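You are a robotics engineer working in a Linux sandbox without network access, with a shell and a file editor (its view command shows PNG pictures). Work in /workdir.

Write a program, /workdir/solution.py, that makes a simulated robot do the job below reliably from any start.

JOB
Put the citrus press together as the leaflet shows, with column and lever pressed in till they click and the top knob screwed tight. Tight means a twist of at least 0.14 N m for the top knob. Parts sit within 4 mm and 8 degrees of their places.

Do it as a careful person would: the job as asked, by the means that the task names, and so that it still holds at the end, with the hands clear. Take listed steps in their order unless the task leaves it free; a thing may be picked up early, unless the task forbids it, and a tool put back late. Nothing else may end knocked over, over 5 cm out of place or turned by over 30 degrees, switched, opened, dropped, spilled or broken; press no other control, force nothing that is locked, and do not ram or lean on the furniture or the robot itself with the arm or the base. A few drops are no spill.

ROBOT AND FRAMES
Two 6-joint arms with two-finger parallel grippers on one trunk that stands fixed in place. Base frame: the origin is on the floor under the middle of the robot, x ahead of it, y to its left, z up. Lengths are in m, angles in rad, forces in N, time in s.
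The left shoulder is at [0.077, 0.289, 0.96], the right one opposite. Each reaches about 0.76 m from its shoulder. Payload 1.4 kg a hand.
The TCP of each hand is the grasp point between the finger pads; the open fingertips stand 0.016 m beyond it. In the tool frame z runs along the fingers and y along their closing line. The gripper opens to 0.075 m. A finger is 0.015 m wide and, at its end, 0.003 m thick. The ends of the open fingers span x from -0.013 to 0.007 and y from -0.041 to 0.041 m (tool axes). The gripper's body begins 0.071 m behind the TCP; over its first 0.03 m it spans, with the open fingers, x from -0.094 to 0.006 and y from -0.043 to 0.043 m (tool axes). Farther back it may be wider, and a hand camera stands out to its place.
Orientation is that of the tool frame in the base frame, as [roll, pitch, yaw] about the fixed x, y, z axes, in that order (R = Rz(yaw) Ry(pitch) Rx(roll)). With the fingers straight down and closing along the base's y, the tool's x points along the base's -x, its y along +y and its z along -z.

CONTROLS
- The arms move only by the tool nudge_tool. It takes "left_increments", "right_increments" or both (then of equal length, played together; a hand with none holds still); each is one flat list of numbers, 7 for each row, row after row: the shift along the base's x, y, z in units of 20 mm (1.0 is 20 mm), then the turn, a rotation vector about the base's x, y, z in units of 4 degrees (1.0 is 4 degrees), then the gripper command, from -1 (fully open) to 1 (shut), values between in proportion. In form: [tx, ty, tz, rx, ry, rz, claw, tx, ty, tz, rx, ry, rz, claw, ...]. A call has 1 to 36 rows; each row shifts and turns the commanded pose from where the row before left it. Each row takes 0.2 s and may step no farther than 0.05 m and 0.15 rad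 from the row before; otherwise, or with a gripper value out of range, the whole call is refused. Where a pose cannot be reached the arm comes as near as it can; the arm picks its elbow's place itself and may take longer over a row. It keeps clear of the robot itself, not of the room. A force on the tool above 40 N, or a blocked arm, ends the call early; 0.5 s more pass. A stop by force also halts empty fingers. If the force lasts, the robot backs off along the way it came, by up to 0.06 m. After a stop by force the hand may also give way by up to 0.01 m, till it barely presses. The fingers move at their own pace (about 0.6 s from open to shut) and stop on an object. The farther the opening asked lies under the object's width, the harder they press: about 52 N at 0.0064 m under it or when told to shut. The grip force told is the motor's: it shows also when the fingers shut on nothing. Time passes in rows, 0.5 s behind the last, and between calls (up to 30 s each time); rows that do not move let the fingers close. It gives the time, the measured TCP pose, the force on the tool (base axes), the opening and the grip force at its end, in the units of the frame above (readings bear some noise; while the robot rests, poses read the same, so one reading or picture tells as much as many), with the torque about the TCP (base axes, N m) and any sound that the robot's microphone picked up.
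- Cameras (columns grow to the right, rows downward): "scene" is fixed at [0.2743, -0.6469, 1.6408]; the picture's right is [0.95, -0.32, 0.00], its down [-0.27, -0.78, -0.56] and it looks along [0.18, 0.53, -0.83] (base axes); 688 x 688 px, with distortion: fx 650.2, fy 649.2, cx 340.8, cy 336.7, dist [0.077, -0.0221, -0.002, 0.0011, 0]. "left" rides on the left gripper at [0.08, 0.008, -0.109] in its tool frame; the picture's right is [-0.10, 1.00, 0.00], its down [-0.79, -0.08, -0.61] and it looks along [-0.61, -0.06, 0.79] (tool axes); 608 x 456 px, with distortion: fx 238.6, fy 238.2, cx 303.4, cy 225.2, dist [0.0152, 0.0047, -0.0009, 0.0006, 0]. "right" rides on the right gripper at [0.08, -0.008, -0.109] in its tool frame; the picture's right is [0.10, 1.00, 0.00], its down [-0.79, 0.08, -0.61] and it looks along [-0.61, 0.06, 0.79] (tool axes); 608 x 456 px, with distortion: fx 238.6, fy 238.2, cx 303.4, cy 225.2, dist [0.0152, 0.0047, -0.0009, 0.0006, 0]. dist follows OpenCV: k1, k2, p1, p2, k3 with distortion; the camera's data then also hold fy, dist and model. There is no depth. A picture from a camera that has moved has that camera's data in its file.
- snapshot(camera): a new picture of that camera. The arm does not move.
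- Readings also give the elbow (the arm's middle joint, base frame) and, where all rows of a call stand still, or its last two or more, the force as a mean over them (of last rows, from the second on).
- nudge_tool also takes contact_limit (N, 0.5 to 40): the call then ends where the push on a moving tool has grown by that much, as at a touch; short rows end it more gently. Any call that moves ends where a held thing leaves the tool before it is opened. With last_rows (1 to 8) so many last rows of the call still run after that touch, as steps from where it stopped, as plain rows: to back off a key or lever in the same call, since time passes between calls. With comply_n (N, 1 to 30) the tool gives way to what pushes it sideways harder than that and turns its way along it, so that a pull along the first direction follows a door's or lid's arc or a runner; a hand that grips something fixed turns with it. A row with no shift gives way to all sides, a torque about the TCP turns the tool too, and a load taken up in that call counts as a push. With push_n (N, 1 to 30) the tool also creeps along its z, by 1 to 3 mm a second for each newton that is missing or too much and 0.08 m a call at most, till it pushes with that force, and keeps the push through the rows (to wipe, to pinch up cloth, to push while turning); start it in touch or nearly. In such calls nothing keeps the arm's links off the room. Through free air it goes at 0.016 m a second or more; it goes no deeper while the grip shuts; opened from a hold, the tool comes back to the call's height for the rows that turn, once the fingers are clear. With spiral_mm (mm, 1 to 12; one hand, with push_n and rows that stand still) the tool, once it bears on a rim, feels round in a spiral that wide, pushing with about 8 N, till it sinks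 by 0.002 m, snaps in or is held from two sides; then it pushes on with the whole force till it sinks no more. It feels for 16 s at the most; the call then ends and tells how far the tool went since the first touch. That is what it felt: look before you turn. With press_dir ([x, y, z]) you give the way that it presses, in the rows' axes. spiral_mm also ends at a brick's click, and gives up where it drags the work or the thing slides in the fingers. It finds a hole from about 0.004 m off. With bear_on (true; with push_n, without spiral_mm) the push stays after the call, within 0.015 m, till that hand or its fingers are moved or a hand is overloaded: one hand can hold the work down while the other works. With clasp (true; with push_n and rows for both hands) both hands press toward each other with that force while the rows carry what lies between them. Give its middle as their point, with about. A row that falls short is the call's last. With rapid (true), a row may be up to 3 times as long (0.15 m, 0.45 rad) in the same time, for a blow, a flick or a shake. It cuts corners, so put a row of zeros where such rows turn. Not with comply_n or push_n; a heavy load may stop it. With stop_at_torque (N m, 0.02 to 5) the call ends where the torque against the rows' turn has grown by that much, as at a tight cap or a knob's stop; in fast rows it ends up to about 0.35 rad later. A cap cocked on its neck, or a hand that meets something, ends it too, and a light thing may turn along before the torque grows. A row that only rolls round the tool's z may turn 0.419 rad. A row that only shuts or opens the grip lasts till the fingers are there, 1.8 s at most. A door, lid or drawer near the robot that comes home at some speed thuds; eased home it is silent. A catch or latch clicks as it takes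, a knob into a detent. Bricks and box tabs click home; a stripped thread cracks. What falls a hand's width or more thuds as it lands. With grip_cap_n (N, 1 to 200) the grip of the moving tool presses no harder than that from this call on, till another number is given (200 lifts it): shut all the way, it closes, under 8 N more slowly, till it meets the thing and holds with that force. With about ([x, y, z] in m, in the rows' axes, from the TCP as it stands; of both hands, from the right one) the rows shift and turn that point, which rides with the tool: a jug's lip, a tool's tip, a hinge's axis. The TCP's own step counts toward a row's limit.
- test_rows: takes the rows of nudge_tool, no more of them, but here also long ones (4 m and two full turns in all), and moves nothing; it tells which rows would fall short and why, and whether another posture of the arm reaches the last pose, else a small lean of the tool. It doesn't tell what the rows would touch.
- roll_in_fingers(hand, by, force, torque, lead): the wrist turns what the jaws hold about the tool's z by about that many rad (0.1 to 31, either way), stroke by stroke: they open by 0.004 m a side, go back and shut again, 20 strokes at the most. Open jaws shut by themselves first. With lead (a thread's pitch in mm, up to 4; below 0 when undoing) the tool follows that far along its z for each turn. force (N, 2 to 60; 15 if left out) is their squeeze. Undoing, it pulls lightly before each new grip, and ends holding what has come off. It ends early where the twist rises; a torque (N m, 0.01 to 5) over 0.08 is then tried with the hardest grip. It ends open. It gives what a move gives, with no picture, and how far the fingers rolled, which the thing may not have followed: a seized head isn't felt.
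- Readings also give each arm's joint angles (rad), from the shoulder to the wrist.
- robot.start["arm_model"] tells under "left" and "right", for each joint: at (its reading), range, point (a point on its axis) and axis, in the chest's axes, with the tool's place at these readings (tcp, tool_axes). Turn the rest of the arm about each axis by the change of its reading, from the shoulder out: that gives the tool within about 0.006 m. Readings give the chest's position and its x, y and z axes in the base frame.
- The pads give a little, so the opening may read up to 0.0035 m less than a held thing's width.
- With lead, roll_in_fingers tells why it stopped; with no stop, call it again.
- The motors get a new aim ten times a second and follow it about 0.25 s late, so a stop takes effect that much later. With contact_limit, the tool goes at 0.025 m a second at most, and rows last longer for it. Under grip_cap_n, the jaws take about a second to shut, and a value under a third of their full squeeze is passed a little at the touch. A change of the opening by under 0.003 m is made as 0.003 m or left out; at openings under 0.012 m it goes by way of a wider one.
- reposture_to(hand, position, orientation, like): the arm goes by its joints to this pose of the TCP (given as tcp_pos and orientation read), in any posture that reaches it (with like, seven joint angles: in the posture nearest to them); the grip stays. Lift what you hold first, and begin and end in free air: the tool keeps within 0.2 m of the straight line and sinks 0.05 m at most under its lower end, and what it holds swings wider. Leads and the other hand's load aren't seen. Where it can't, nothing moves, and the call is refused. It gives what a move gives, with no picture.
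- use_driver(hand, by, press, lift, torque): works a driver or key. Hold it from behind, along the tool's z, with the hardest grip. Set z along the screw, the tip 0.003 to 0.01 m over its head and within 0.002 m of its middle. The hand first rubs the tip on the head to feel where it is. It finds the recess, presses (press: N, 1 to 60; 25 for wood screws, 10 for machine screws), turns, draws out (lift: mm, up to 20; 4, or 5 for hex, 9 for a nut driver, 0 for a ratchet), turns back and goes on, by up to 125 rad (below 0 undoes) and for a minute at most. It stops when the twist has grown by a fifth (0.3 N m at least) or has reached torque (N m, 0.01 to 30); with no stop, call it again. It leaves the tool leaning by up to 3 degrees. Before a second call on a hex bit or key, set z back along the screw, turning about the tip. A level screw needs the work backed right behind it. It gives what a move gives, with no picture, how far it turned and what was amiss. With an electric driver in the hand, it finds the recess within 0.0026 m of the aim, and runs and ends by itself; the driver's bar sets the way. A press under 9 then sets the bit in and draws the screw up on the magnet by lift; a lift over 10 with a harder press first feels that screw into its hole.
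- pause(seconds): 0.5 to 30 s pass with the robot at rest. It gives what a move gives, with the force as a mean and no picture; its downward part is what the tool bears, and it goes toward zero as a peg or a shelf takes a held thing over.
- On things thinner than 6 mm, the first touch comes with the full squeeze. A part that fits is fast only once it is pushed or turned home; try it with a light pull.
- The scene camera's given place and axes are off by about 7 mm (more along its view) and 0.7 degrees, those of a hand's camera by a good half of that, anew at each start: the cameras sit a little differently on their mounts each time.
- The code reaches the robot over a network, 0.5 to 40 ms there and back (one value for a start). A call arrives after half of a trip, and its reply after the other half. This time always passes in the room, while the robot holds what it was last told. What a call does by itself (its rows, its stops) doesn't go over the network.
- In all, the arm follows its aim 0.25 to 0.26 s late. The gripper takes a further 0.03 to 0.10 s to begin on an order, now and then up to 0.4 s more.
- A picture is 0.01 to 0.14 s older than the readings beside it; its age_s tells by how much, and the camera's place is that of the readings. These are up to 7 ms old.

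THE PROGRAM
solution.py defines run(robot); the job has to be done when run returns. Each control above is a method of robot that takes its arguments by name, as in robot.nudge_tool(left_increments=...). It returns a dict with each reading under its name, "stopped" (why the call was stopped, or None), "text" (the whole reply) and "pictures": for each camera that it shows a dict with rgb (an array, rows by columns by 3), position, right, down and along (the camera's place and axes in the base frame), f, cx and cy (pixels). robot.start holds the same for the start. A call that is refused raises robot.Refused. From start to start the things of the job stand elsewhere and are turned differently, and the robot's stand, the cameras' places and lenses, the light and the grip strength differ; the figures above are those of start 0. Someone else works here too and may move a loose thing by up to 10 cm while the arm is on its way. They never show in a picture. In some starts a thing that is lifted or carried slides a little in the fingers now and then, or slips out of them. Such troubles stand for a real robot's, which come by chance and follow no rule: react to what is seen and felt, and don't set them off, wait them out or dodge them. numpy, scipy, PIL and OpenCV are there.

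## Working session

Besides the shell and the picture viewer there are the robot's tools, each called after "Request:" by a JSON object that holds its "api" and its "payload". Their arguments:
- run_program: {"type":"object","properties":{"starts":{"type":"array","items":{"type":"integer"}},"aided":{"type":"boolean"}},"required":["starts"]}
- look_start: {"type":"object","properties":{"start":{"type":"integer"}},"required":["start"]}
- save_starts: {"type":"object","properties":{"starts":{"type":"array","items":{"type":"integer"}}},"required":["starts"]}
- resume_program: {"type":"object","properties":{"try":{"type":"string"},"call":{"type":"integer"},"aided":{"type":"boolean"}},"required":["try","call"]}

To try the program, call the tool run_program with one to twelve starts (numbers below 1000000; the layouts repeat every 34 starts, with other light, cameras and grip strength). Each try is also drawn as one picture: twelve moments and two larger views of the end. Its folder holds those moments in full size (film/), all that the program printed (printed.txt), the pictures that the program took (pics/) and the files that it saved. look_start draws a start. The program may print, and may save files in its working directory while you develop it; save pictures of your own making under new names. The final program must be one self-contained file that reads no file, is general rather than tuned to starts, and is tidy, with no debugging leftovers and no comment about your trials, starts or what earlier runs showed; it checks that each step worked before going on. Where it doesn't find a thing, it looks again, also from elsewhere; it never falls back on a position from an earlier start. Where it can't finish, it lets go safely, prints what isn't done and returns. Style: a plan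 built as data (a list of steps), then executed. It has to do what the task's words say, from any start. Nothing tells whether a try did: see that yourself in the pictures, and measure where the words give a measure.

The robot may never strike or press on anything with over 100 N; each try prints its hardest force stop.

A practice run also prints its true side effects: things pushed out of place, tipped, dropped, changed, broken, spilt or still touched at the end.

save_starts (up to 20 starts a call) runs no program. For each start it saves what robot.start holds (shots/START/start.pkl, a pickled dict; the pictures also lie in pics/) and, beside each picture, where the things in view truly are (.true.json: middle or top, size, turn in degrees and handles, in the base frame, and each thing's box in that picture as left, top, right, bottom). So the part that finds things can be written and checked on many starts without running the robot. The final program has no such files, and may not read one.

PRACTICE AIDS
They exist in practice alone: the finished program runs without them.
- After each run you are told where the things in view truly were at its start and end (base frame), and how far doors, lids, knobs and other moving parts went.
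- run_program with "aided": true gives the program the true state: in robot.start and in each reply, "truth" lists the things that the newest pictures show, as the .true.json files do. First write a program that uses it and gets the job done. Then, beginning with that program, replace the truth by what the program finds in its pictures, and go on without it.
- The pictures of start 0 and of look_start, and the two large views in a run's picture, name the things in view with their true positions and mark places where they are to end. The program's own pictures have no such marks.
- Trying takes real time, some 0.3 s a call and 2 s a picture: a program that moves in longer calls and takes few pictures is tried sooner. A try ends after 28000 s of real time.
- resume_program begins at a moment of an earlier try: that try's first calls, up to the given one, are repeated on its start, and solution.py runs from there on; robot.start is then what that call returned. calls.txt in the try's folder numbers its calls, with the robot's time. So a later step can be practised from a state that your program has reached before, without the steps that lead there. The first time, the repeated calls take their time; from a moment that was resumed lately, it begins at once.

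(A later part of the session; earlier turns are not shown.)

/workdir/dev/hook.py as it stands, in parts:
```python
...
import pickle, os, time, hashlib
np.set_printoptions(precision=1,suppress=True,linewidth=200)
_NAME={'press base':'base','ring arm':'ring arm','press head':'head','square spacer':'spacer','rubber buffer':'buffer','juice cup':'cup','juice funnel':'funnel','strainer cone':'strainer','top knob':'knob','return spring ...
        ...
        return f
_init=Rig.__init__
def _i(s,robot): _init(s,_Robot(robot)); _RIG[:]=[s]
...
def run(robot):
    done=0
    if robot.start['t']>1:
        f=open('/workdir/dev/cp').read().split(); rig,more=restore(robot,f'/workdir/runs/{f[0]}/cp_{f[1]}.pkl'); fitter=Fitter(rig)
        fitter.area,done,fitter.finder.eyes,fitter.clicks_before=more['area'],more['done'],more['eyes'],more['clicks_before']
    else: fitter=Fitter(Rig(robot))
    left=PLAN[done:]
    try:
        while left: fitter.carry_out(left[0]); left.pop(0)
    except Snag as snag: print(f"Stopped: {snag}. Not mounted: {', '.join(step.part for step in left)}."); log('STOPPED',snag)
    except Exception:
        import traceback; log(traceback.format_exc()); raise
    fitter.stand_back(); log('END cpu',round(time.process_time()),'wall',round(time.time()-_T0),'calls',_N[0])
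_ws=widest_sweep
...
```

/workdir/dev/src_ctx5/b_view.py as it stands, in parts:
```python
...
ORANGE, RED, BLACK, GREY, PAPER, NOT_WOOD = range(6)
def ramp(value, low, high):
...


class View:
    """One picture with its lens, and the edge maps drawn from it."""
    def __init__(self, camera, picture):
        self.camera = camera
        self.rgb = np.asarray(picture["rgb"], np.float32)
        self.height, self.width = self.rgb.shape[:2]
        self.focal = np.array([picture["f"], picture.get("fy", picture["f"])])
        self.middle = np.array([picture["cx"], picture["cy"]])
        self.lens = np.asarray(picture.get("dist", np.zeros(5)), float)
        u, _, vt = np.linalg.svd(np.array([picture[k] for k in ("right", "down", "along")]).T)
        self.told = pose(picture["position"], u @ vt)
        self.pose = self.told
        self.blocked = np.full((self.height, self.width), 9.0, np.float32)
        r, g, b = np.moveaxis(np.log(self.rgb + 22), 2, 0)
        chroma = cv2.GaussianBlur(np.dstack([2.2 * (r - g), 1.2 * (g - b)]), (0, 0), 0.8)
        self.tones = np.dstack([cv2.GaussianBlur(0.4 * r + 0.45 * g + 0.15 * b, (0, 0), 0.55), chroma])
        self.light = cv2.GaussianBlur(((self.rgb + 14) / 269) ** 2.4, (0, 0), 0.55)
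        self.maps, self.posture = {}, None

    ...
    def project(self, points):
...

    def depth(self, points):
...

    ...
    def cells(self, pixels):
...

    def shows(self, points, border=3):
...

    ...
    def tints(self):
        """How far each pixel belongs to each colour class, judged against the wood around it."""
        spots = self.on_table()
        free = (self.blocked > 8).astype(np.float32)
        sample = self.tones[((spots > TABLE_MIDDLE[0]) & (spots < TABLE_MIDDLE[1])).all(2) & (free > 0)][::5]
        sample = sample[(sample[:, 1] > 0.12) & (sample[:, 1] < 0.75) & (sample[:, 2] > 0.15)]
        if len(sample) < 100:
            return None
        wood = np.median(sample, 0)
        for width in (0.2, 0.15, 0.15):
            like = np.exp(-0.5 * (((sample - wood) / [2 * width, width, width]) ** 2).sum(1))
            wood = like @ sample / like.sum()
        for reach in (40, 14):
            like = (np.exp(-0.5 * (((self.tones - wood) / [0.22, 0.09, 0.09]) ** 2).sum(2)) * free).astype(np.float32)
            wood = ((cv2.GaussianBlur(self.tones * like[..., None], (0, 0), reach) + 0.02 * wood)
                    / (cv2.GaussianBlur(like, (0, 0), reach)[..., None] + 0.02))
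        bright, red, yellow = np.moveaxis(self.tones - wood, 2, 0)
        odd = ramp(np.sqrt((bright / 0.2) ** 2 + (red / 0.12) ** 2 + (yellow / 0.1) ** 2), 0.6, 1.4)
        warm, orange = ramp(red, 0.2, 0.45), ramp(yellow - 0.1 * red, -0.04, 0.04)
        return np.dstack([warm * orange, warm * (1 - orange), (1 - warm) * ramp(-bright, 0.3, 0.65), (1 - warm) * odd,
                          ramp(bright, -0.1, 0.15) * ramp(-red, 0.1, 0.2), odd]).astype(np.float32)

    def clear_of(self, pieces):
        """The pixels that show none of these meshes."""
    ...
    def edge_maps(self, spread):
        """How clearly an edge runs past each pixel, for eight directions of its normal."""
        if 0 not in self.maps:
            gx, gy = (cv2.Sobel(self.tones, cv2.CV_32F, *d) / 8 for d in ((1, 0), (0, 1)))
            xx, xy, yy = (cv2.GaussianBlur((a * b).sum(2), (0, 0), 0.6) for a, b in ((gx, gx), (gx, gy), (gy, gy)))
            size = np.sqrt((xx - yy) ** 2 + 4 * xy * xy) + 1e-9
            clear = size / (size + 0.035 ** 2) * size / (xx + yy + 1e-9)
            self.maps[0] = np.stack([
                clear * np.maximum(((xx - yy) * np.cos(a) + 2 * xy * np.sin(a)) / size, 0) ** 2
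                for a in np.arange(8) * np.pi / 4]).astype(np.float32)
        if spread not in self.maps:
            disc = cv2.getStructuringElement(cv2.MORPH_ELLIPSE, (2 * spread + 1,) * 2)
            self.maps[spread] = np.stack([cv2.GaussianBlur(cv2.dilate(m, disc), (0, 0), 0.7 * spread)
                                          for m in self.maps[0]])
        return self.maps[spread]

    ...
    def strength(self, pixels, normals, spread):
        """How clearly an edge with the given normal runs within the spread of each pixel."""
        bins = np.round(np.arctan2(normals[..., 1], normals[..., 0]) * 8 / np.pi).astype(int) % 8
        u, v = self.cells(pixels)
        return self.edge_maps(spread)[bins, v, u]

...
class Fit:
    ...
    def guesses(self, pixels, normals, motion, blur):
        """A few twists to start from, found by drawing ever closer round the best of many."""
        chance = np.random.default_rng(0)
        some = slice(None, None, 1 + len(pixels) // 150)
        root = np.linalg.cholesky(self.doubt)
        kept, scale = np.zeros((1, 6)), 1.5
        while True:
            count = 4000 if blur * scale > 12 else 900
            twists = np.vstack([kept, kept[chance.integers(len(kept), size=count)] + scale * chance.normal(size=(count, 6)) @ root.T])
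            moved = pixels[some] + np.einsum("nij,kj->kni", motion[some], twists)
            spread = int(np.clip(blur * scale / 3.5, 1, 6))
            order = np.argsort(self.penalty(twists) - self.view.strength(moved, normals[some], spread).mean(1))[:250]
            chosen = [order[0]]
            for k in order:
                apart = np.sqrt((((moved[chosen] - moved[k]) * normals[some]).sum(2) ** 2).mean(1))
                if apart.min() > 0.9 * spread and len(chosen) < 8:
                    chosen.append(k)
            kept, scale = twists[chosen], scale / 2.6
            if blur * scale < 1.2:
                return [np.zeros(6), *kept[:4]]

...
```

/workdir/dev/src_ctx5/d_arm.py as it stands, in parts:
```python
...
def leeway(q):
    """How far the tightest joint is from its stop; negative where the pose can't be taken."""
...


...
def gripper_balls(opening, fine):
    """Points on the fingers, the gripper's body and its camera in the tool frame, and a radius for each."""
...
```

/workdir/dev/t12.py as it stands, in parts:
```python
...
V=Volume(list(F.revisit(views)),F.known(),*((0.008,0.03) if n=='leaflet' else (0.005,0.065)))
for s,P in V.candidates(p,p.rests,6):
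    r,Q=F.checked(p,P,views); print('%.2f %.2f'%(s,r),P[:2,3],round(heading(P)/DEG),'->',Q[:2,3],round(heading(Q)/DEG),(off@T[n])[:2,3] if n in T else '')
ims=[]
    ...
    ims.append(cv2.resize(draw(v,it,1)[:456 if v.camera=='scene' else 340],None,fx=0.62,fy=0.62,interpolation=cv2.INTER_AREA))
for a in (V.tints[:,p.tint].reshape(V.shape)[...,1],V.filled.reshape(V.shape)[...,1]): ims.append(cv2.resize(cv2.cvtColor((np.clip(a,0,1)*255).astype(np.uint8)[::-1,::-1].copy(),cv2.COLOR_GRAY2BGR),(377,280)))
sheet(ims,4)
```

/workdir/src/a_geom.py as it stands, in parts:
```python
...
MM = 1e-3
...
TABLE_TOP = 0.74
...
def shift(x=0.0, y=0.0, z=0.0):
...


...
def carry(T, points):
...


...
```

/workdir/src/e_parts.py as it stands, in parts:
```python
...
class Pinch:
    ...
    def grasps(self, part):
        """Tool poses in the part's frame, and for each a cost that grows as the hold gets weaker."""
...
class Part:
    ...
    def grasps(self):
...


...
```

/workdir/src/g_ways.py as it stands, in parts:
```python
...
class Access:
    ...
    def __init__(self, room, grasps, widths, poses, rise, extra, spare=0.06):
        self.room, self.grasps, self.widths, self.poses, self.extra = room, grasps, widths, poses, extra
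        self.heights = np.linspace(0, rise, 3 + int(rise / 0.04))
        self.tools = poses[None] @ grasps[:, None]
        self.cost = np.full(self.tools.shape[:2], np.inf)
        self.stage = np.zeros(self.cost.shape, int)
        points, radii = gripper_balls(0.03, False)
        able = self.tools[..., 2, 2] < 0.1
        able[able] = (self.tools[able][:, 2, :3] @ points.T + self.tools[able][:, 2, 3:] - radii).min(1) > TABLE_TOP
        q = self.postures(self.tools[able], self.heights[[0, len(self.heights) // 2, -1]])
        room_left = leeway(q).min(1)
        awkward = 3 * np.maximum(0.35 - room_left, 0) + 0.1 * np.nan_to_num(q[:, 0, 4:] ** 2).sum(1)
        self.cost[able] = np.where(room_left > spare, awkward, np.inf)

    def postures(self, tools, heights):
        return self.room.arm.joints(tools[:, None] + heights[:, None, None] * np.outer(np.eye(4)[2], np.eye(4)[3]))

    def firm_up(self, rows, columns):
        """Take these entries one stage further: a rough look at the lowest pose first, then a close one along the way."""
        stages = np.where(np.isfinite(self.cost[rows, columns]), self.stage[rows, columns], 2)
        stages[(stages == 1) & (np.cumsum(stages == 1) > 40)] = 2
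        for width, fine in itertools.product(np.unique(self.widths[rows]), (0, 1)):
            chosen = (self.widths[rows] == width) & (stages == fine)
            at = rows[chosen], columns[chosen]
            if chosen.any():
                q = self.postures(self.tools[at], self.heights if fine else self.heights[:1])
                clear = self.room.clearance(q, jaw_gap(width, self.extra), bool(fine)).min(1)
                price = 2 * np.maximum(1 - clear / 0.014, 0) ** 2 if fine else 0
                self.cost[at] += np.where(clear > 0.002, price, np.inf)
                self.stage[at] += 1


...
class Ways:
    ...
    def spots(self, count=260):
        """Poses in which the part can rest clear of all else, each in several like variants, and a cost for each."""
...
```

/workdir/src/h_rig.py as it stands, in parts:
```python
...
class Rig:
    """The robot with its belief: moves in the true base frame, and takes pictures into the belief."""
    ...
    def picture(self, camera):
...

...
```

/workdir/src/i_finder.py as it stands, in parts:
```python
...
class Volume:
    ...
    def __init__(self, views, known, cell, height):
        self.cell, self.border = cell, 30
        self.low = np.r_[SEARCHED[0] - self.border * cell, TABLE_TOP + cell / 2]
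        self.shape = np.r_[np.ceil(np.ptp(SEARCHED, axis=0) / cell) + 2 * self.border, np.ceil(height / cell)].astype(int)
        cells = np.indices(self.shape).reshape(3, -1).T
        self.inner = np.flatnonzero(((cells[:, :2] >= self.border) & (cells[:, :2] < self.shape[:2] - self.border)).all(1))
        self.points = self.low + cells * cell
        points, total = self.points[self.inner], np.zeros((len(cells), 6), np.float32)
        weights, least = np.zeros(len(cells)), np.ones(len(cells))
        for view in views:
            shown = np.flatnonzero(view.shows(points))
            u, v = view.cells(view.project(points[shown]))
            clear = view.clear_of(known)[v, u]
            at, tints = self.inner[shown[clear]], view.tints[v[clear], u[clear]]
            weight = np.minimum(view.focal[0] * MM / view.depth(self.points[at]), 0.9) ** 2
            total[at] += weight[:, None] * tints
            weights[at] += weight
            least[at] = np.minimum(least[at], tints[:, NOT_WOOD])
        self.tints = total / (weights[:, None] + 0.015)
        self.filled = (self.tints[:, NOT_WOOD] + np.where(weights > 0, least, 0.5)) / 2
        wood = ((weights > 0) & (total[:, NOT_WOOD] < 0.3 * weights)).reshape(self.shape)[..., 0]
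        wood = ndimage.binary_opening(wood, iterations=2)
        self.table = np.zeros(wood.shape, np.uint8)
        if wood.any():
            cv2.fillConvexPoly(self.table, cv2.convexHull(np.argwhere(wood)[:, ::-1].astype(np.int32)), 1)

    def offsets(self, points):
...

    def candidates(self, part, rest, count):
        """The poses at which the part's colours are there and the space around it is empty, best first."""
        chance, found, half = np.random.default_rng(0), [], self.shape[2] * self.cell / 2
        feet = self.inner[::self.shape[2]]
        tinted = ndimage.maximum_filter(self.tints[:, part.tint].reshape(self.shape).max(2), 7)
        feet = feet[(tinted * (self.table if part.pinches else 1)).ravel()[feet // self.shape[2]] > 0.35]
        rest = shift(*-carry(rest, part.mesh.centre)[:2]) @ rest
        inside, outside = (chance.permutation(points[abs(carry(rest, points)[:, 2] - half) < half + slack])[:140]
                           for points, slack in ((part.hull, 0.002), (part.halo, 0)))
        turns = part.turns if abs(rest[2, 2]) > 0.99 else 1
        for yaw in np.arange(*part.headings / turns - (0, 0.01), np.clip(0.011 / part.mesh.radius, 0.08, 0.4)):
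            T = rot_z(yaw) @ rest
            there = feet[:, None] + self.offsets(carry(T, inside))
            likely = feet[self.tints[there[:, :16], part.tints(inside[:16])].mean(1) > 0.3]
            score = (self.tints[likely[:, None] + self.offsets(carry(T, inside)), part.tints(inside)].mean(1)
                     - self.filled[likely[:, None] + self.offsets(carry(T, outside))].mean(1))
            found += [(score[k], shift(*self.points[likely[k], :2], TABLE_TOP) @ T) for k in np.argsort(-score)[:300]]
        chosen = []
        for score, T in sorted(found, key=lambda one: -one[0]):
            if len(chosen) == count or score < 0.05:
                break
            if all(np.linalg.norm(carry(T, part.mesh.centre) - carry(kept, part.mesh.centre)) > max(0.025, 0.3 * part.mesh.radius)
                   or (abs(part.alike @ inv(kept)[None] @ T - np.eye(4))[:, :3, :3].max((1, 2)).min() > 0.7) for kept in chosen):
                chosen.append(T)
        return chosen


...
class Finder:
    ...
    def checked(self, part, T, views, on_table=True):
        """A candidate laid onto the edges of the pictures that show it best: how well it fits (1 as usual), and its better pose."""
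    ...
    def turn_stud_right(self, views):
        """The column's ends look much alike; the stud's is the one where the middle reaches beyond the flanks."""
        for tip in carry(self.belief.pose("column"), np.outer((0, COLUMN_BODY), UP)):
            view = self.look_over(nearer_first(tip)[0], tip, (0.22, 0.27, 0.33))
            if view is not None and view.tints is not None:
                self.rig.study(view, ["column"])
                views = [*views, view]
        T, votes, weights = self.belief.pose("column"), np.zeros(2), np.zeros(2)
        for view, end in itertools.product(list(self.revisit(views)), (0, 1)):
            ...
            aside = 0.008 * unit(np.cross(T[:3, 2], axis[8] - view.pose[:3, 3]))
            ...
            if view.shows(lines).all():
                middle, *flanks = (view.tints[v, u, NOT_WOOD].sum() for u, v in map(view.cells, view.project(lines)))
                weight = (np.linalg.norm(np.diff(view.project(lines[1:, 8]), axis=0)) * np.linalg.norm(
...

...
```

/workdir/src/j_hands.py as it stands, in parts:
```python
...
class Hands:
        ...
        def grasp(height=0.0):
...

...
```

Request:
{"api": "run_program", "payload": {"starts": [3,7,8,4]}}

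```text
start 3: the program ran to its end; ended at 1068 s after 604 calls; force stops 0; side effects: none; picture: runs/034_start3/film.png
truly, at the start (base frame, m): press base middle [0.432, -0.039, 0.762], turned -79.0 degrees; juice cup middle [0.432, -0.217, 0.766], turned 128.0 degrees; square spacer middle [0.46, 0.1, 0.76], turned -71.0 degrees; ring arm middle [0.384, 0.249, 0.753], turned 176.0 degrees; juice funnel middle [0.257, -0.044, 0.761], turned 10.0 degrees; strainer cone middle [0.542, -0.185, 0.76], turned 159.0 degrees; return spring middle [0.619, 0.085, 0.764], turned 47.0 degrees; press head middle [0.413, -0.349, 0.762], turned 12.0 degrees; rubber buffer middle [0.537, 0.166, 0.748], turned -112.0 degrees; square column middle [0.272, 0.222, 0.75], turned 104.0 degrees; top knob middle [0.249, -0.24, 0.752], turned 52.0 degrees; press lever middle [0.539, -0.325, 0.751], turned -166.0 degrees
truly, at the end (base frame, m): press base middle [0.432, -0.038, 0.762], turned -78.0 degrees; juice cup middle [0.409, -0.043, 0.784], turned 131.0 degrees; square spacer middle [0.487, -0.027, 0.805], turned -78.0 degrees; ring arm middle [0.436, -0.037, 0.837], turned -78.0 degrees; juice funnel middle [0.408, -0.044, 0.837], turned 11.0 degrees; strainer cone middle [0.407, -0.045, 0.866], turned 138.0 degrees; return spring middle [0.486, -0.028, 0.876], turned -3.0 degrees; press head middle [0.442, -0.044, 0.922], turned -78.0 degrees; rubber buffer middle [0.486, -0.027, 0.954], turned -168.0 degrees; square column middle [0.486, -0.027, 0.866], turned -78.0 degrees; top knob middle [0.486, -0.027, 0.974], turned 89.0 degrees; press lever middle [0.493, -0.065, 0.983], turned 62.0 degrees
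funnel: the funnel jams
funnel: the funnel jams
funnel: the fingers did not close on the funnel
head: the fingers do not get round the head

start 7: the program did not end by itself; ended at 28 s after 20 calls; force stops 0; side effects: none; picture: runs/034_start7/film.png
truly, at the start (base frame, m): press base middle [0.381, -0.194, 0.762], turned 89.0 degrees; juice cup middle [0.541, -0.185, 0.766], turned -158.0 degrees; square spacer middle [0.548, -0.023, 0.76], turned -160.0 degrees; ring arm middle [0.479, 0.249, 0.753], turned 135.0 degrees; juice funnel middle [0.3, -0.321, 0.761], turned 88.0 degrees; strainer cone middle [0.277, -0.447, 0.76], turned -49.0 degrees; return spring middle [0.328, -0.047, 0.764], turned 119.0 degrees; press head middle [0.409, -0.444, 0.762], turned -2.0 degrees; rubber buffer middle [0.523, 0.075, 0.748], turned 106.0 degrees; square column middle [0.239, 0.126, 0.75], turned 85.0 degrees; top knob middle [0.459, -0.065, 0.752], turned 6.0 degrees; press lever middle [0.647, -0.401, 0.751], turned 180.0 degrees
truly, at the end (base frame, m): press base middle [0.381, -0.194, 0.762], turned 89.0 degrees; juice cup middle [0.541, -0.185, 0.766], turned -158.0 degrees; square spacer middle [0.548, -0.023, 0.76], turned -160.0 degrees; ring arm middle [0.479, 0.249, 0.753], turned 135.0 degrees; juice funnel middle [0.3, -0.321, 0.761], turned 88.0 degrees; strainer cone middle [0.277, -0.447, 0.76], turned -49.0 degrees; return spring middle [0.328, -0.047, 0.764], turned 119.0 degrees; press head middle [0.409, -0.444, 0.762], turned -2.0 degrees; rubber buffer middle [0.523, 0.075, 0.748], turned 106.0 degrees; square column middle [0.239, 0.126, 0.75], turned 85.0 degrees; top knob middle [0.459, -0.065, 0.752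], turned 6.0 degrees; press lever middle [0.647, -0.401, 0.751], turned 180.0 degrees

start 8: the program ran to its end; ended at 949 s after 527 calls; force stops 0; side effects: none; picture: runs/034_start8/film.png
truly, at the start (base frame, m): press base middle [0.465, -0.072, 0.762], turned -84.0 degrees; juice cup middle [0.301, -0.059, 0.766], turned -102.0 degrees; square spacer middle [0.401, 0.043, 0.76], turned -80.0 degrees; ring arm middle [0.521, 0.15, 0.753], turned 179.0 degrees; juice funnel middle [0.417, -0.22, 0.761], turned -123.0 degrees; strainer cone middle [0.324, -0.391, 0.76], turned -95.0 degrees; return spring middle [0.28, 0.136, 0.764], turned -78.0 degrees; press head middle [0.457, -0.392, 0.762], turned 165.0 degrees; rubber buffer middle [0.61, 0.256, 0.748], turned -74.0 degrees; square column middle [0.337, 0.16, 0.75], turned 91.0 degrees; top knob middle [0.556, -0.226, 0.752], turned 46.0 degrees; press lever middle [0.653, -0.321, 0.751], turned 179.0 degrees
truly, at the end (base frame, m): press base middle [0.465, -0.072, 0.762], turned -84.0 degrees; juice cup middle [0.44, -0.074, 0.784], turned -88.0 degrees; square spacer middle [0.52, -0.066, 0.805], turned -84.0 degrees; ring arm middle [0.469, -0.072, 0.838], turned -83.0 degrees; juice funnel middle [0.44, -0.074, 0.837], turned -112.0 degrees; strainer cone middle [0.441, -0.074, 0.866], turned -13.0 degrees; return spring middle [0.52, -0.065, 0.876], turned -128.0 degrees; press head middle [0.474, -0.079, 0.922], turned -84.0 degrees; rubber buffer middle [0.519, -0.066, 0.953], turned -84.0 degrees; square column middle [0.519, -0.066, 0.866], turned 6.0 degrees; top knob middle [0.519, -0.066, 0.974], turned 61.0 degrees; press lever middle [0.522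, -0.104, 0.983], turned 33.0 degrees
lever: the lever is not where it was
lever: no way to bring the lever to its seat

start 4: the program ran to its end; ended at 1022 s after 559 calls; force stops 0; side effects: none; picture: runs/034_start4/film.png
truly, at the start (base frame, m): press base middle [0.486, -0.198, 0.762], turned 88.0 degrees; juice cup middle [0.724, -0.53, 0.766], turned 153.0 degrees; square spacer middle [0.38, 0.022, 0.76], turned -98.0 degrees; ring arm middle [0.452, 0.174, 0.753], turned -85.0 degrees; juice funnel middle [0.319, -0.264, 0.761], turned 75.0 degrees; strainer cone middle [0.344, -0.607, 0.76], turned 92.0 degrees; return spring middle [0.549, 0.035, 0.764], turned 82.0 degrees; press head middle [0.411, -0.423, 0.762], turned 1.0 degrees; rubber buffer middle [0.508, -0.064, 0.748], turned -21.0 degrees; square column middle [0.33, 0.072, 0.75], turned 90.0 degrees; top knob middle [0.61, -0.389, 0.752], turned -49.0 degrees; press lever middle [0.515, -0.509, 0.751], turned 153.0 degrees
truly, at the end (base frame, m): press base middle [0.486, -0.198, 0.762], turned 88.0 degrees; juice cup middle [0.509, -0.199, 0.784], turned -104.0 degrees; square spacer middle [0.43, -0.196, 0.805], turned 177.0 degrees; ring arm middle [0.482, -0.199, 0.838], turned 87.0 degrees; juice funnel middle [0.509, -0.201, 0.837], turned 83.0 degrees; strainer cone middle [0.51, -0.2, 0.866], turned 149.0 degrees; return spring middle [0.431, -0.196, 0.876], turned 40.0 degrees; press head middle [0.478, -0.191, 0.922], turned 87.0 degrees; rubber buffer middle [0.431, -0.196, 0.953], turned -3.0 degrees; square column middle [0.431, -0.196, 0.866], turned -93.0 degrees; top knob middle [0.431, -0.196, 0.974], turned -50.0 degrees;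 press lever middle [0.434, -0.158, 0.983], turned 5.0 degrees
ring arm: the ring arm slipped out of the fingers
ring arm: stopped in row 16 (left hand): the held thing left the tool; the commanded pose is now the measured one
```

```bash
cd /workdir && tail -22 runs/034_start7/log.txt | cut -c1-200; cat runs/034_start7/printed.txt | tail; for r in 034_start3 034_start8 034_start4; do echo "## $r"; grep -E "SNAG|DONE|END|stud|doubted|jab|tight|REPLY" runs/$r/log.txt | sed -E 's/ +/ /g' | cut -c1-130 | grep -v "held thing left" ; done
```

```text
   0.0 ===== column
  27.6 admit leaflet 1.15 [727.1 -62.1 872.5] up [0. 0. 1.] cpu 0.0 calls 0
## 034_start3
 63.8 stud [ 4.9 10.8] [542342.9 354978.8]
 125.9 jab 9.0 [-1. 0.4 -1.3 0.2 0.4 -0.1] False
 127.3 jab 12.7 [-0.2 1.1 -0.9 -0. 0.3 0. ] False
 129.4 jab 16.4 [-1.4 0.7 0.4 -0.2 0.2 -0. ] False
 129.4 REPLY 63 {'heard': 'snap'}
 131.6 jab 20.099999999999998 [-0. 2.2 -2.2 0.1 0.4 0.4] True
 135.7 DONE column off [ 0.1 0.4 0.3 -0.1 0.2 0.3]
 178.4 DONE cup off [ 1.2 1. 0.5 1. -0.1 -0.4]
 231.4 DONE spacer off [ 0.5 -0.3 -0.3 -0.1 -0.5 0.3]
 280.5 DONE ring arm off [-1. 0.1 2.3 0.4 -2.8 -0.2]
 329.3 SNAG the funnel jams
 378.2 SNAG the funnel jams
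 413.1 SNAG the fingers did not close on the funnel
 486.1 DONE funnel off [ 0.5 -1.2 0.1 -0.3 0.1 -0.1]
 541.9 DONE strainer off [-1.5 -1.5 -0. 0.4 -1.6 0.2]
 588.6 DONE spring off [ 0.6 -0.8 3.1 0.2 -1.2 -0.1]
 609.0 SNAG the fingers do not get round the head
 685.4 DONE head off [ 0.2 0.4 0.2 0.3 -0.8 -0.1]
 724.5 DONE buffer off [ 0.1 0. 0.6 0.8 -1.3 -0.2]
1001.4 tight True 0.05 0.63 8.800000000000011
1004.9 DONE knob off [-0.3 0.6 0.1 -0.2 -0.5 3.3]
1047.3 jab 9.0 [-0.1 -0.5 -0.8 0.3 -0.2 -0.1] False
1048.7 jab 12.7 [-0.7 0.3 -0.8 0.4 -0.2 0.1] False
1050.8 jab 16.4 [-0.6 -1.5 -0.6 0.3 -0.3 -0.3] False
1050.8 REPLY 596 {'heard': 'snap'}
1052.9 jab 20.099999999999998 [ 0.7 -0. -2. 0.5 0.2 -0.7] True
1056.0 DONE lever off [ 0.8 0.2 -1. 0.9 -0.5 -0.8]
1067.6 END cpu 177 wall 1437 calls 604
## 034_start8
 65.5 stud [7.6 9.9] [705372.1 673197. ]
 131.1 jab 9.0 [-0.5 -0.3 -0. 0.1 0.2 -0.1] False
 133.3 jab 12.7 [-0.4 -0.4 -0.3 0.3 -0.1 -0.2] False
 135.4 jab 16.4 [-0. 0. -0.1 0.2 -0.4 -0.1] False
 135.4 REPLY 60 {'heard': 'snap'}
 137.6 jab 20.099999999999998 [-0.4 0.7 -1.4 -0.2 -0.4 0.4] True
 140.6 DONE column off [ 0.3 -0.1 0.8 -0.1 0.1 -1. ]
 178.0 DONE cup off [-0.2 0.5 0.2 0.2 -0.1 -0.1]
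 231.8 DONE spacer off [-1.6 -0.2 -2.8 -0.7 4.7 0. ]
 280.9 DONE ring arm off [ 0.8 0.2 0.8 0.1 -2.2 0.7]
 326.0 DONE funnel off [ 0.8 0.8 -0. -0.1 0. 0.2]
 373.2 DONE strainer off [-0.3 0.5 0.2 0.1 -1.4 0.2]
 422.7 DONE spring off [ 0.3 1. 2.9 0.6 -0.4 -0.1]
 471.0 DONE head off [ 0.3 0.1 0.4 0.1 -1. 0.4]
 513.4 DONE buffer off [ 0.3 0.5 -0. 0.3 -1.4 -0. ]
 775.7 tight True 0.05 0.34 6.400000000000009
 779.1 DONE knob off [-0.4 -0.3 -0.1 0.2 -0.3 -2.5]
 796.5 SNAG the lever is not where it was
 830.4 SNAG no way to bring the lever to its seat
 906.9 jab 9.0 [-0.6 0.7 0.1 -0.2 -0.6 -0.2] False
 908.3 jab 12.7 [-0.7 0.5 -0.4 0.1 -0.4 -0.1] False
 910.4 jab 16.4 [-0.2 -0.3 0.1 0. -0.6 -0.3] False
 912.5 jab 20.099999999999998 [-0.6 1.1 -0.4 0. -0.3 -0.1] False
 935.5 jab 9.0 [-1.2 0.5 -0. -0.1 0.2 0.4] False
 936.8 jab 12.7 [-0.5 1.2 0.3 -0.3 0.1 0.4] False
 939.0 jab 16.4 [-1.3 0.6 0.4 -0.2 -0.1 0.4] False
 939.0 REPLY 522 {'heard': 'snap'}
 941.2 jab 20.099999999999998 [-0.6 0.5 -0.9 -0.1 -0. 0.3] True
 943.8 DONE lever off [ 0.3 0.5 0.1 0.7 -0.6 0.2]
 948.9 END cpu 161 wall 1242 calls 527
## 034_start4
 69.2 stud [ 4.6 11.6] [284082.9 429252.7]
 138.7 jab 9.0 [-2.1 -0.2 -0.5 0. 0.1 -0.3] False
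 140.9 jab 12.7 [-2.4 0.3 -1. -0.4 -0.1 -0.3] False
 143.1 jab 16.4 [-1.8 0.2 0.3 -0. 0.1 -0.5] False
 143.1 REPLY 65 {'heard': 'snap'}
 145.6 jab 20.099999999999998 [-0.1 -0.1 -1.2 -0.1 -0.4 -0.3] True
 148.5 DONE column off [-0. -0.3 0.4 0. -0.1 -0.1]
 196.2 DONE cup off [-1.1 -0. -0.5 -0.5 -0.2 -0.3]
 252.4 DONE spacer off [-0.7 -0. -0.3 -0.2 0.1 0. ]
 275.5 SNAG the ring arm slipped out of the fingers
 430.4 DONE ring arm off [ 0.1 -0.5 -0.3 0. 1.9 0.2]
 475.4 DONE funnel off [-0.2 -0.2 -0.3 0.2 0.1 -0.1]
 520.9 DONE strainer off [0.3 1. 0.2 0.3 0.6 0.2]
 580.9 DONE spring off [ 1. -0.1 -0. -0.3 0.4 0.1]
 630.8 DONE head off [-0.6 0.3 1. -0.3 1.7 0.4]
 680.1 DONE buffer off [-0.4 -0.2 0.3 -0.3 0.9 -0.3]
 950.1 tight True 0.09 0.41 13.599999999999994
 953.6 DONE knob off [-0.8 -0.4 0.5 -0.1 0.4 -5.2]
1000.8 jab 9.0 [-0.6 -1.2 -0.4 0.3 -0.3 0.3] False
1003.0 jab 12.7 [-2.6 -1.3 0.5 0.6 -0.7 0.1] False
1005.1 jab 16.4 [-3.2 0.2 0. 0.4 -0.7 0. ] False
1005.1 REPLY 551 {'heard': 'snap'}
1008.0 jab 20.099999999999998 [-0.1 -0.6 -1.1 0.2 -0.4 0.6] True
1011.2 DONE lever off [ 0.3 0.1 -0.7 0.2 -0. 0.6]
1022.1 END cpu 179 wall 1317 calls 559
```

```bash
cd /workdir && ls -la --time-style=full-iso runs/034_start7 | cut -c24-; tail -3 runs/034_start7/calls.txt; cat runs/034_start7/printed.txt; for r in 3 8 4; do grep -E "admit|search" runs/034_start$r/log.txt | head -14| sed -E 's/ +/ /g' | cut -c1-100 | tail -3; ls -la --time-style=full-iso runs/034_start$r/pics | head -12 | tail -3| cut -c24-;  ls -la --time-style=full-iso runs/034_start$r/pics | sed -n '13,28p' | grep png| cut -c24-; done; free -m; nproc
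```

```text
nt    4096 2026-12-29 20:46:33.932415081 +0000 .
nt    4096 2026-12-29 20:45:03.252411257 +0000 ..
nt     388 1970-01-01 00:00:00.000000000 +0000 calls.txt
nt    4096 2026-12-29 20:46:33.756415074 +0000 film
nt 1014204 1970-01-01 00:00:00.000000000 +0000 film.png
nt      96 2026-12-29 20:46:05.208413870 +0000 log.txt
nt    1457 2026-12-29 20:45:30.208412394 +0000 moves.txt
nt    4096 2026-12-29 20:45:04.000411288 +0000 o
nt    4096 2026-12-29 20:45:30.712309169 +0000 pics
nt       0 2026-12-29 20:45:03.095868796 +0000 printed.txt
nt  124999 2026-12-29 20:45:02.721473278 +0000 solution.py
18 25.5 s snapshot
19 27.6 s nudge_tool
20 27.6 s snapshot
 26.2 admit strainer 0.85 [ 549.7 -186. 761. ] up [0. 0. 1.] cpu 0.0 calls 0
 63.8 search done cpu 47.6 calls 25
 440.7 admit funnel 1.01 [333.7 113.5 761. ] up [0. 0. 1.] cpu 0.0 calls 0
t    276 1970-01-01 00:00:00.000000000 +0000 003_scene.json
t 674665 1970-01-01 00:00:00.000000000 +0000 003_scene.png
t    274 1970-01-01 00:00:00.000000000 +0000 005_left.json
t 328970 1970-01-01 00:00:00.000000000 +0000 005_left.png
t 325270 1970-01-01 00:00:00.000000000 +0000 007_left.png
t 339203 1970-01-01 00:00:00.000000000 +0000 010_left.png
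t 346854 1970-01-01 00:00:00.000000000 +0000 012_left.png
t 439505 1970-01-01 00:00:00.000000000 +0000 016_right.png
t 426484 1970-01-01 00:00:00.000000000 +0000 018_right.png
t 415392 1970-01-01 00:00:00.000000000 +0000 021_right.png
t 426025 1970-01-01 00:00:00.000000000 +0000 023_right.png
 27.2 admit head 0.98 [ 454.7 -391.5 762.5] up [0. 0. 1.] cpu 0.0 calls 0
 65.5 search done cpu 49.4 calls 25
 830.4 admit lever 1.01 [ 647.1 -327.5 750.9] up [1. 0. 0.] cpu 0.0 calls 0
t    276 1970-01-01 00:00:00.000000000 +0000 004_scene.json
t 647107 1970-01-01 00:00:00.000000000 +0000 004_scene.png
t    276 1970-01-01 00:00:00.000000000 +0000 006_left.json
t 334439 1970-01-01 00:00:00.000000000 +0000 006_left.png
t 332666 1970-01-01 00:00:00.000000000 +0000 008_left.png
t 348578 1970-01-01 00:00:00.000000000 +0000 011_left.png
t 358091 1970-01-01 00:00:00.000000000 +0000 013_left.png
t 346979 1970-01-01 00:00:00.000000000 +0000 017_right.png
t 317813 1970-01-01 00:00:00.000000000 +0000 019_right.png
t 302635 1970-01-01 00:00:00.000000000 +0000 022_right.png
t 318051 1970-01-01 00:00:00.000000000 +0000 024_right.png
 27.3 admit column 1.00 [327. 69.2 750. ] up [1. 0. 0.] cpu 0.0 calls 0
 69.2 search done cpu 50.2 calls 26
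 298.8 admit ring arm 1.17 [452.9 172. 753.5] up [0. 0. 1.] cpu 0.0 calls 0
t    274 1970-01-01 00:00:00.000000000 +0000 004_scene.json
t 573586 1970-01-01 00:00:00.000000000 +0000 004_scene.png
t    277 1970-01-01 00:00:00.000000000 +0000 006_left.json
t 350692 1970-01-01 00:00:00.000000000 +0000 006_left.png
t 335565 1970-01-01 00:00:00.000000000 +0000 008_left.png
t 352247 1970-01-01 00:00:00.000000000 +0000 011_left.png
t 354863 1970-01-01 00:00:00.000000000 +0000 013_left.png
t 364491 1970-01-01 00:00:00.000000000 +0000 017_right.png
t 330663 1970-01-01 00:00:00.000000000 +0000 019_right.png
t 305774 1970-01-01 00:00:00.000000000 +0000 022_right.png
t 328998 1970-01-01 00:00:00.000000000 +0000 024_right.png
               total        used        free      shared  buff/cache   available
Mem:            3984         331        3550          13         325        3652
Swap:              0           0           0
2
```

```bash
cd /workdir && python - <<'EOF'
def sub(f,a,b,n=1):
    s=open(f).read(); assert s.count(a)>=1,(f,a); open(f,'w').write(s.replace(a,b) if n==0 else s.replace(a,b,n))
f='src/b_view.py'
sub(f,'''        self.rgb = np.asarray(picture["rgb"], np.float32)
        self.height, self.width = self.rgb.shape[:2]
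''','''        rgb = np.asarray(picture["rgb"], np.float32)
        self.height, self.width = rgb.shape[:2]
''')
sub(f,'np.log(self.rgb + 22)','np.log(rgb + 22)'); sub(f,'((self.rgb + 14)','((rgb + 14)')
sub(f,'''ramp(-red, 0.1, 0.2), odd]).astype(np.float32)''','''ramp(-red, 0.1, 0.2), odd]).astype(np.float16)''')
sub(f,'''            self.maps[0] = np.stack([
                clear * np.maximum(((xx - yy) * np.cos(a) + 2 * xy * np.sin(a)) / size, 0) ** 2
                for a in np.arange(8) * np.pi / 4]).astype(np.float32)''','''            self.maps[0] = np.stack([
                (255 * clear * np.maximum(((xx - yy) * np.cos(a) + 2 * xy * np.sin(a)) / size, 0) ** 2).astype(np.uint8)
                for a in np.arange(8) * np.pi / 4])''')
sub(f,'return self.edge_maps(spread)[bins, v, u]','return self.edge_maps(spread)[bins, v, u] / 255')
sub(f,'spread = int(np.clip(blur * scale / 3.5, 1, 6))','spread = max(k for k in (1, 2, 3, 5) if k <= max(blur * scale / 3.5, 1))')
s=open('src/i_finder.py').read()
a=s.index('        cells = np.indices(self.shape)'); b=s.index('        wood = ndimage.binary_opening')
s=s[:a]+'''        cells = np.indices(self.shape[:2] - 2 * self.border).reshape(2, -1).T + self.border
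        self.feet, self.spots = cells @ (self.shape[1] * self.shape[2], self.shape[2]), self.low[:2] + cells * cell
        self.tints, weights = np.zeros((self.shape.prod(), 6), np.float32), np.zeros(self.shape.prod(), np.float32)
        least = np.ones_like(weights)
        for view in views:
            clear = view.clear_of(known)
            for layer in range(self.shape[2]):
                points = np.c_[self.spots, np.full(len(cells), self.low[2] + layer * cell)]
                shown = np.flatnonzero(view.shows(points))
                u, v = view.cells(view.project(points[shown]))
                shown, tints = shown[clear[v, u]], view.tints[v, u][clear[v, u]].astype(np.float32)
                at, weight = self.feet[shown] + layer, np.minimum(view.focal[0] * MM / view.depth(points[shown]), 0.9) ** 2
                self.tints[at] += weight[:, None] * tints
                weights[at] += weight
                least[at] = np.minimum(least[at], tints[:, NOT_WOOD])
        wood = (self.tints[:, NOT_WOOD] < 0.3 * weights).reshape(self.shape)[..., 0]
        self.tints /= weights[:, None] + 0.015
        self.filled = (self.tints[:, NOT_WOOD] + np.where(weights > 0, least, 0.5)) / 2
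'''+s[b:]
s=s.replace('TABLE_TOP + cell / 2]','TABLE_TOP + cell / 2]')
s=s.replace('''        feet = self.inner[::self.shape[2]]
''','')
s=s.replace('''        feet = feet[(tinted * (self.table if part.pinches else 1)).ravel()[feet // self.shape[2]] > 0.35]
''','''        hopeful = np.flatnonzero((tinted * (self.table if part.pinches else 1)).ravel()[self.feet // self.shape[2]] > 0.35)
''')
a=s.index('            there = feet[:, None]'); b=s.index('        chosen = []\n        for score')
s=s[:a]+'''            within, without, tints = self.offsets(carry(T, inside)), self.offsets(carry(T, outside)), part.tints(inside)
            likely = hopeful[self.tints[self.feet[hopeful, None] + within[:16], tints[:16]].mean(1) > 0.3]
            feet = self.feet[likely, None]
            score = self.tints[feet + within, tints].mean(1) - self.filled[feet + without].mean(1)
            found += [(score[k], shift(*self.spots[likely[k]], TABLE_TOP) @ T) for k in np.argsort(-score)[:300]]
'''+s[b:]
s=s.replace('''view.tints[v, u, NOT_WOOD].sum() for''','''view.tints[v, u, NOT_WOOD].sum(dtype=float) for''')
open('src/i_finder.py','w').write(s)
sub('src/g_ways.py','''        q = self.postures(self.tools[able], self.heights[[0, len(self.heights) // 2, -1]])
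        room_left = leeway(q).min(1)
        awkward = 3 * np.maximum(0.35 - room_left, 0) + 0.1 * np.nan_to_num(q[:, 0, 4:] ** 2).sum(1)
        self.cost[able] = np.where(room_left > spare, awkward, np.inf)
''','''        for rows, columns in (part.T for part in np.array_split(np.argwhere(able), 1 + able.sum() // 10000)):
            q = self.postures(self.tools[rows, columns], self.heights[[0, len(self.heights) // 2, -1]])
            room_left = leeway(q).min(1)
            awkward = 3 * np.maximum(0.35 - room_left, 0) + 0.1 * np.nan_to_num(q[:, 0, 4:] ** 2).sum(1)
            self.cost[rows, columns] = np.where(room_left > spare, awkward, np.inf)
''')
sub('src/g_ways.py','''        self.tools = poses[None] @ grasps[:, None]
        self.cost = np.full(self.tools.shape[:2], np.inf)
        self.stage = np.zeros(self.cost.shape, int)
        points, radii = gripper_balls(0.03, False)
        able = self.tools[..., 2, 2] < 0.1
        able[able] = (self.tools[able][:, 2, :3] @ points.T + self.tools[able][:, 2, 3:] - radii).min(1) > TABLE_TOP
''','''        self.cost = np.full((len(grasps), len(poses)), np.inf)
        self.stage = np.zeros(self.cost.shape, np.int8)
        points, radii = gripper_balls(0.03, False)
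        able = np.array([(grasp[:, 2] @ poses[:, 2].T < 0.1) & ((poses[:, 2, :3] @ carry(grasp, points).T - radii).min(1)
                                                                + poses[:, 2, 3] > TABLE_TOP) for grasp in grasps])
        able = able.reshape(self.cost.shape)
''')
sub('src/g_ways.py','''q = self.postures(self.tools[rows, columns], self''','''q = self.postures(rows, columns, self''')
sub('src/g_ways.py','''    def postures(self, tools, heights):
        return''','''    def postures(self, rows, columns, heights):
        tools = self.poses[columns] @ self.grasps[rows]
        return''')
sub('src/g_ways.py','q = self.postures(self.tools[at], self','q = self.postures(*at, self')
sub('dev/hook.py','''_init=Rig.__init__''','''_vi=View.__init__
def _v(s,c,p): _vi(s,c,p); s.rgb=np.asarray(p['rgb'],np.uint8)
View.__init__=_v
import resource
_init=Rig.__init__''')
sub('dev/hook.py',"""'calls',_N[0])""","""'calls',_N[0],'MB',resource.getrusage(0).ru_maxrss//1024)""")
sub('dev/lib.py','np.set_printoptions','''_vi=View.__init__
def _v(s,c,p): _vi(s,c,p); s.rgb=np.asarray(p['rgb'],np.uint8)
View.__init__=_v
def log(*a): print(*a)
np.set_printoptions''')
sub('dev/t12.py','''for s,P in V.candidates(p,p.rests,6):
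    r,Q=F.checked(p,P,views); print('%.2f %.2f'%(s,r)''','''for P in V.candidates(p,p.rest,8):
    r,Q=F.checked(p,P,views); print('%.2f'%r''')
sub('dev/t12.py','V.filled.reshape(V.shape)[...,1])','V.filled.reshape(V.shape)[...,1],V.table*1.0)')
EOF
cd dev; python t11.py 11 12; python t12.py 131 funnel | tail -8
```

```text
stud [4.5  9.83] [181566.27 447364.59]
tart131 46s col 1.00 2|cup 0.91 2|spa 1.05 2|rin 1.17 1|funnel MISSING|str 0.81 4|spr 1.00 0|hea 0.94 3|buf 1.12 0|kno 1.01 2|lev 0.90 3|lea 1.10 490 MB
0.03 [ 0.24 -0.04] 0 -> [ 0.24 -0.04] 0 [ 0.42 -0.19]
0.03 [ 0.24 -0.08] 14 -> [ 0.24 -0.08] 14 [ 0.42 -0.19]
0.20 [ 0.48 -0.3 ] 0 -> [ 0.48 -0.3 ] 0 [ 0.42 -0.19]
0.04 [ 0.24 -0.02] 0 -> [ 0.24 -0.02] 0 [ 0.42 -0.19]
0.19 [ 0.45 -0.41] 0 -> [ 0.45 -0.41] 0 [ 0.42 -0.19]
0.03 [ 0.24 -0.1 ] 14 -> [ 0.24 -0.1 ] 14 [ 0.42 -0.19]
0.05 [ 0.22 -0.06] 14 -> [ 0.22 -0.06] 14 [ 0.42 -0.19]
0.03 [ 0.25 -0.12] 0 -> [ 0.25 -0.12] 0 [ 0.42 -0.19]
```

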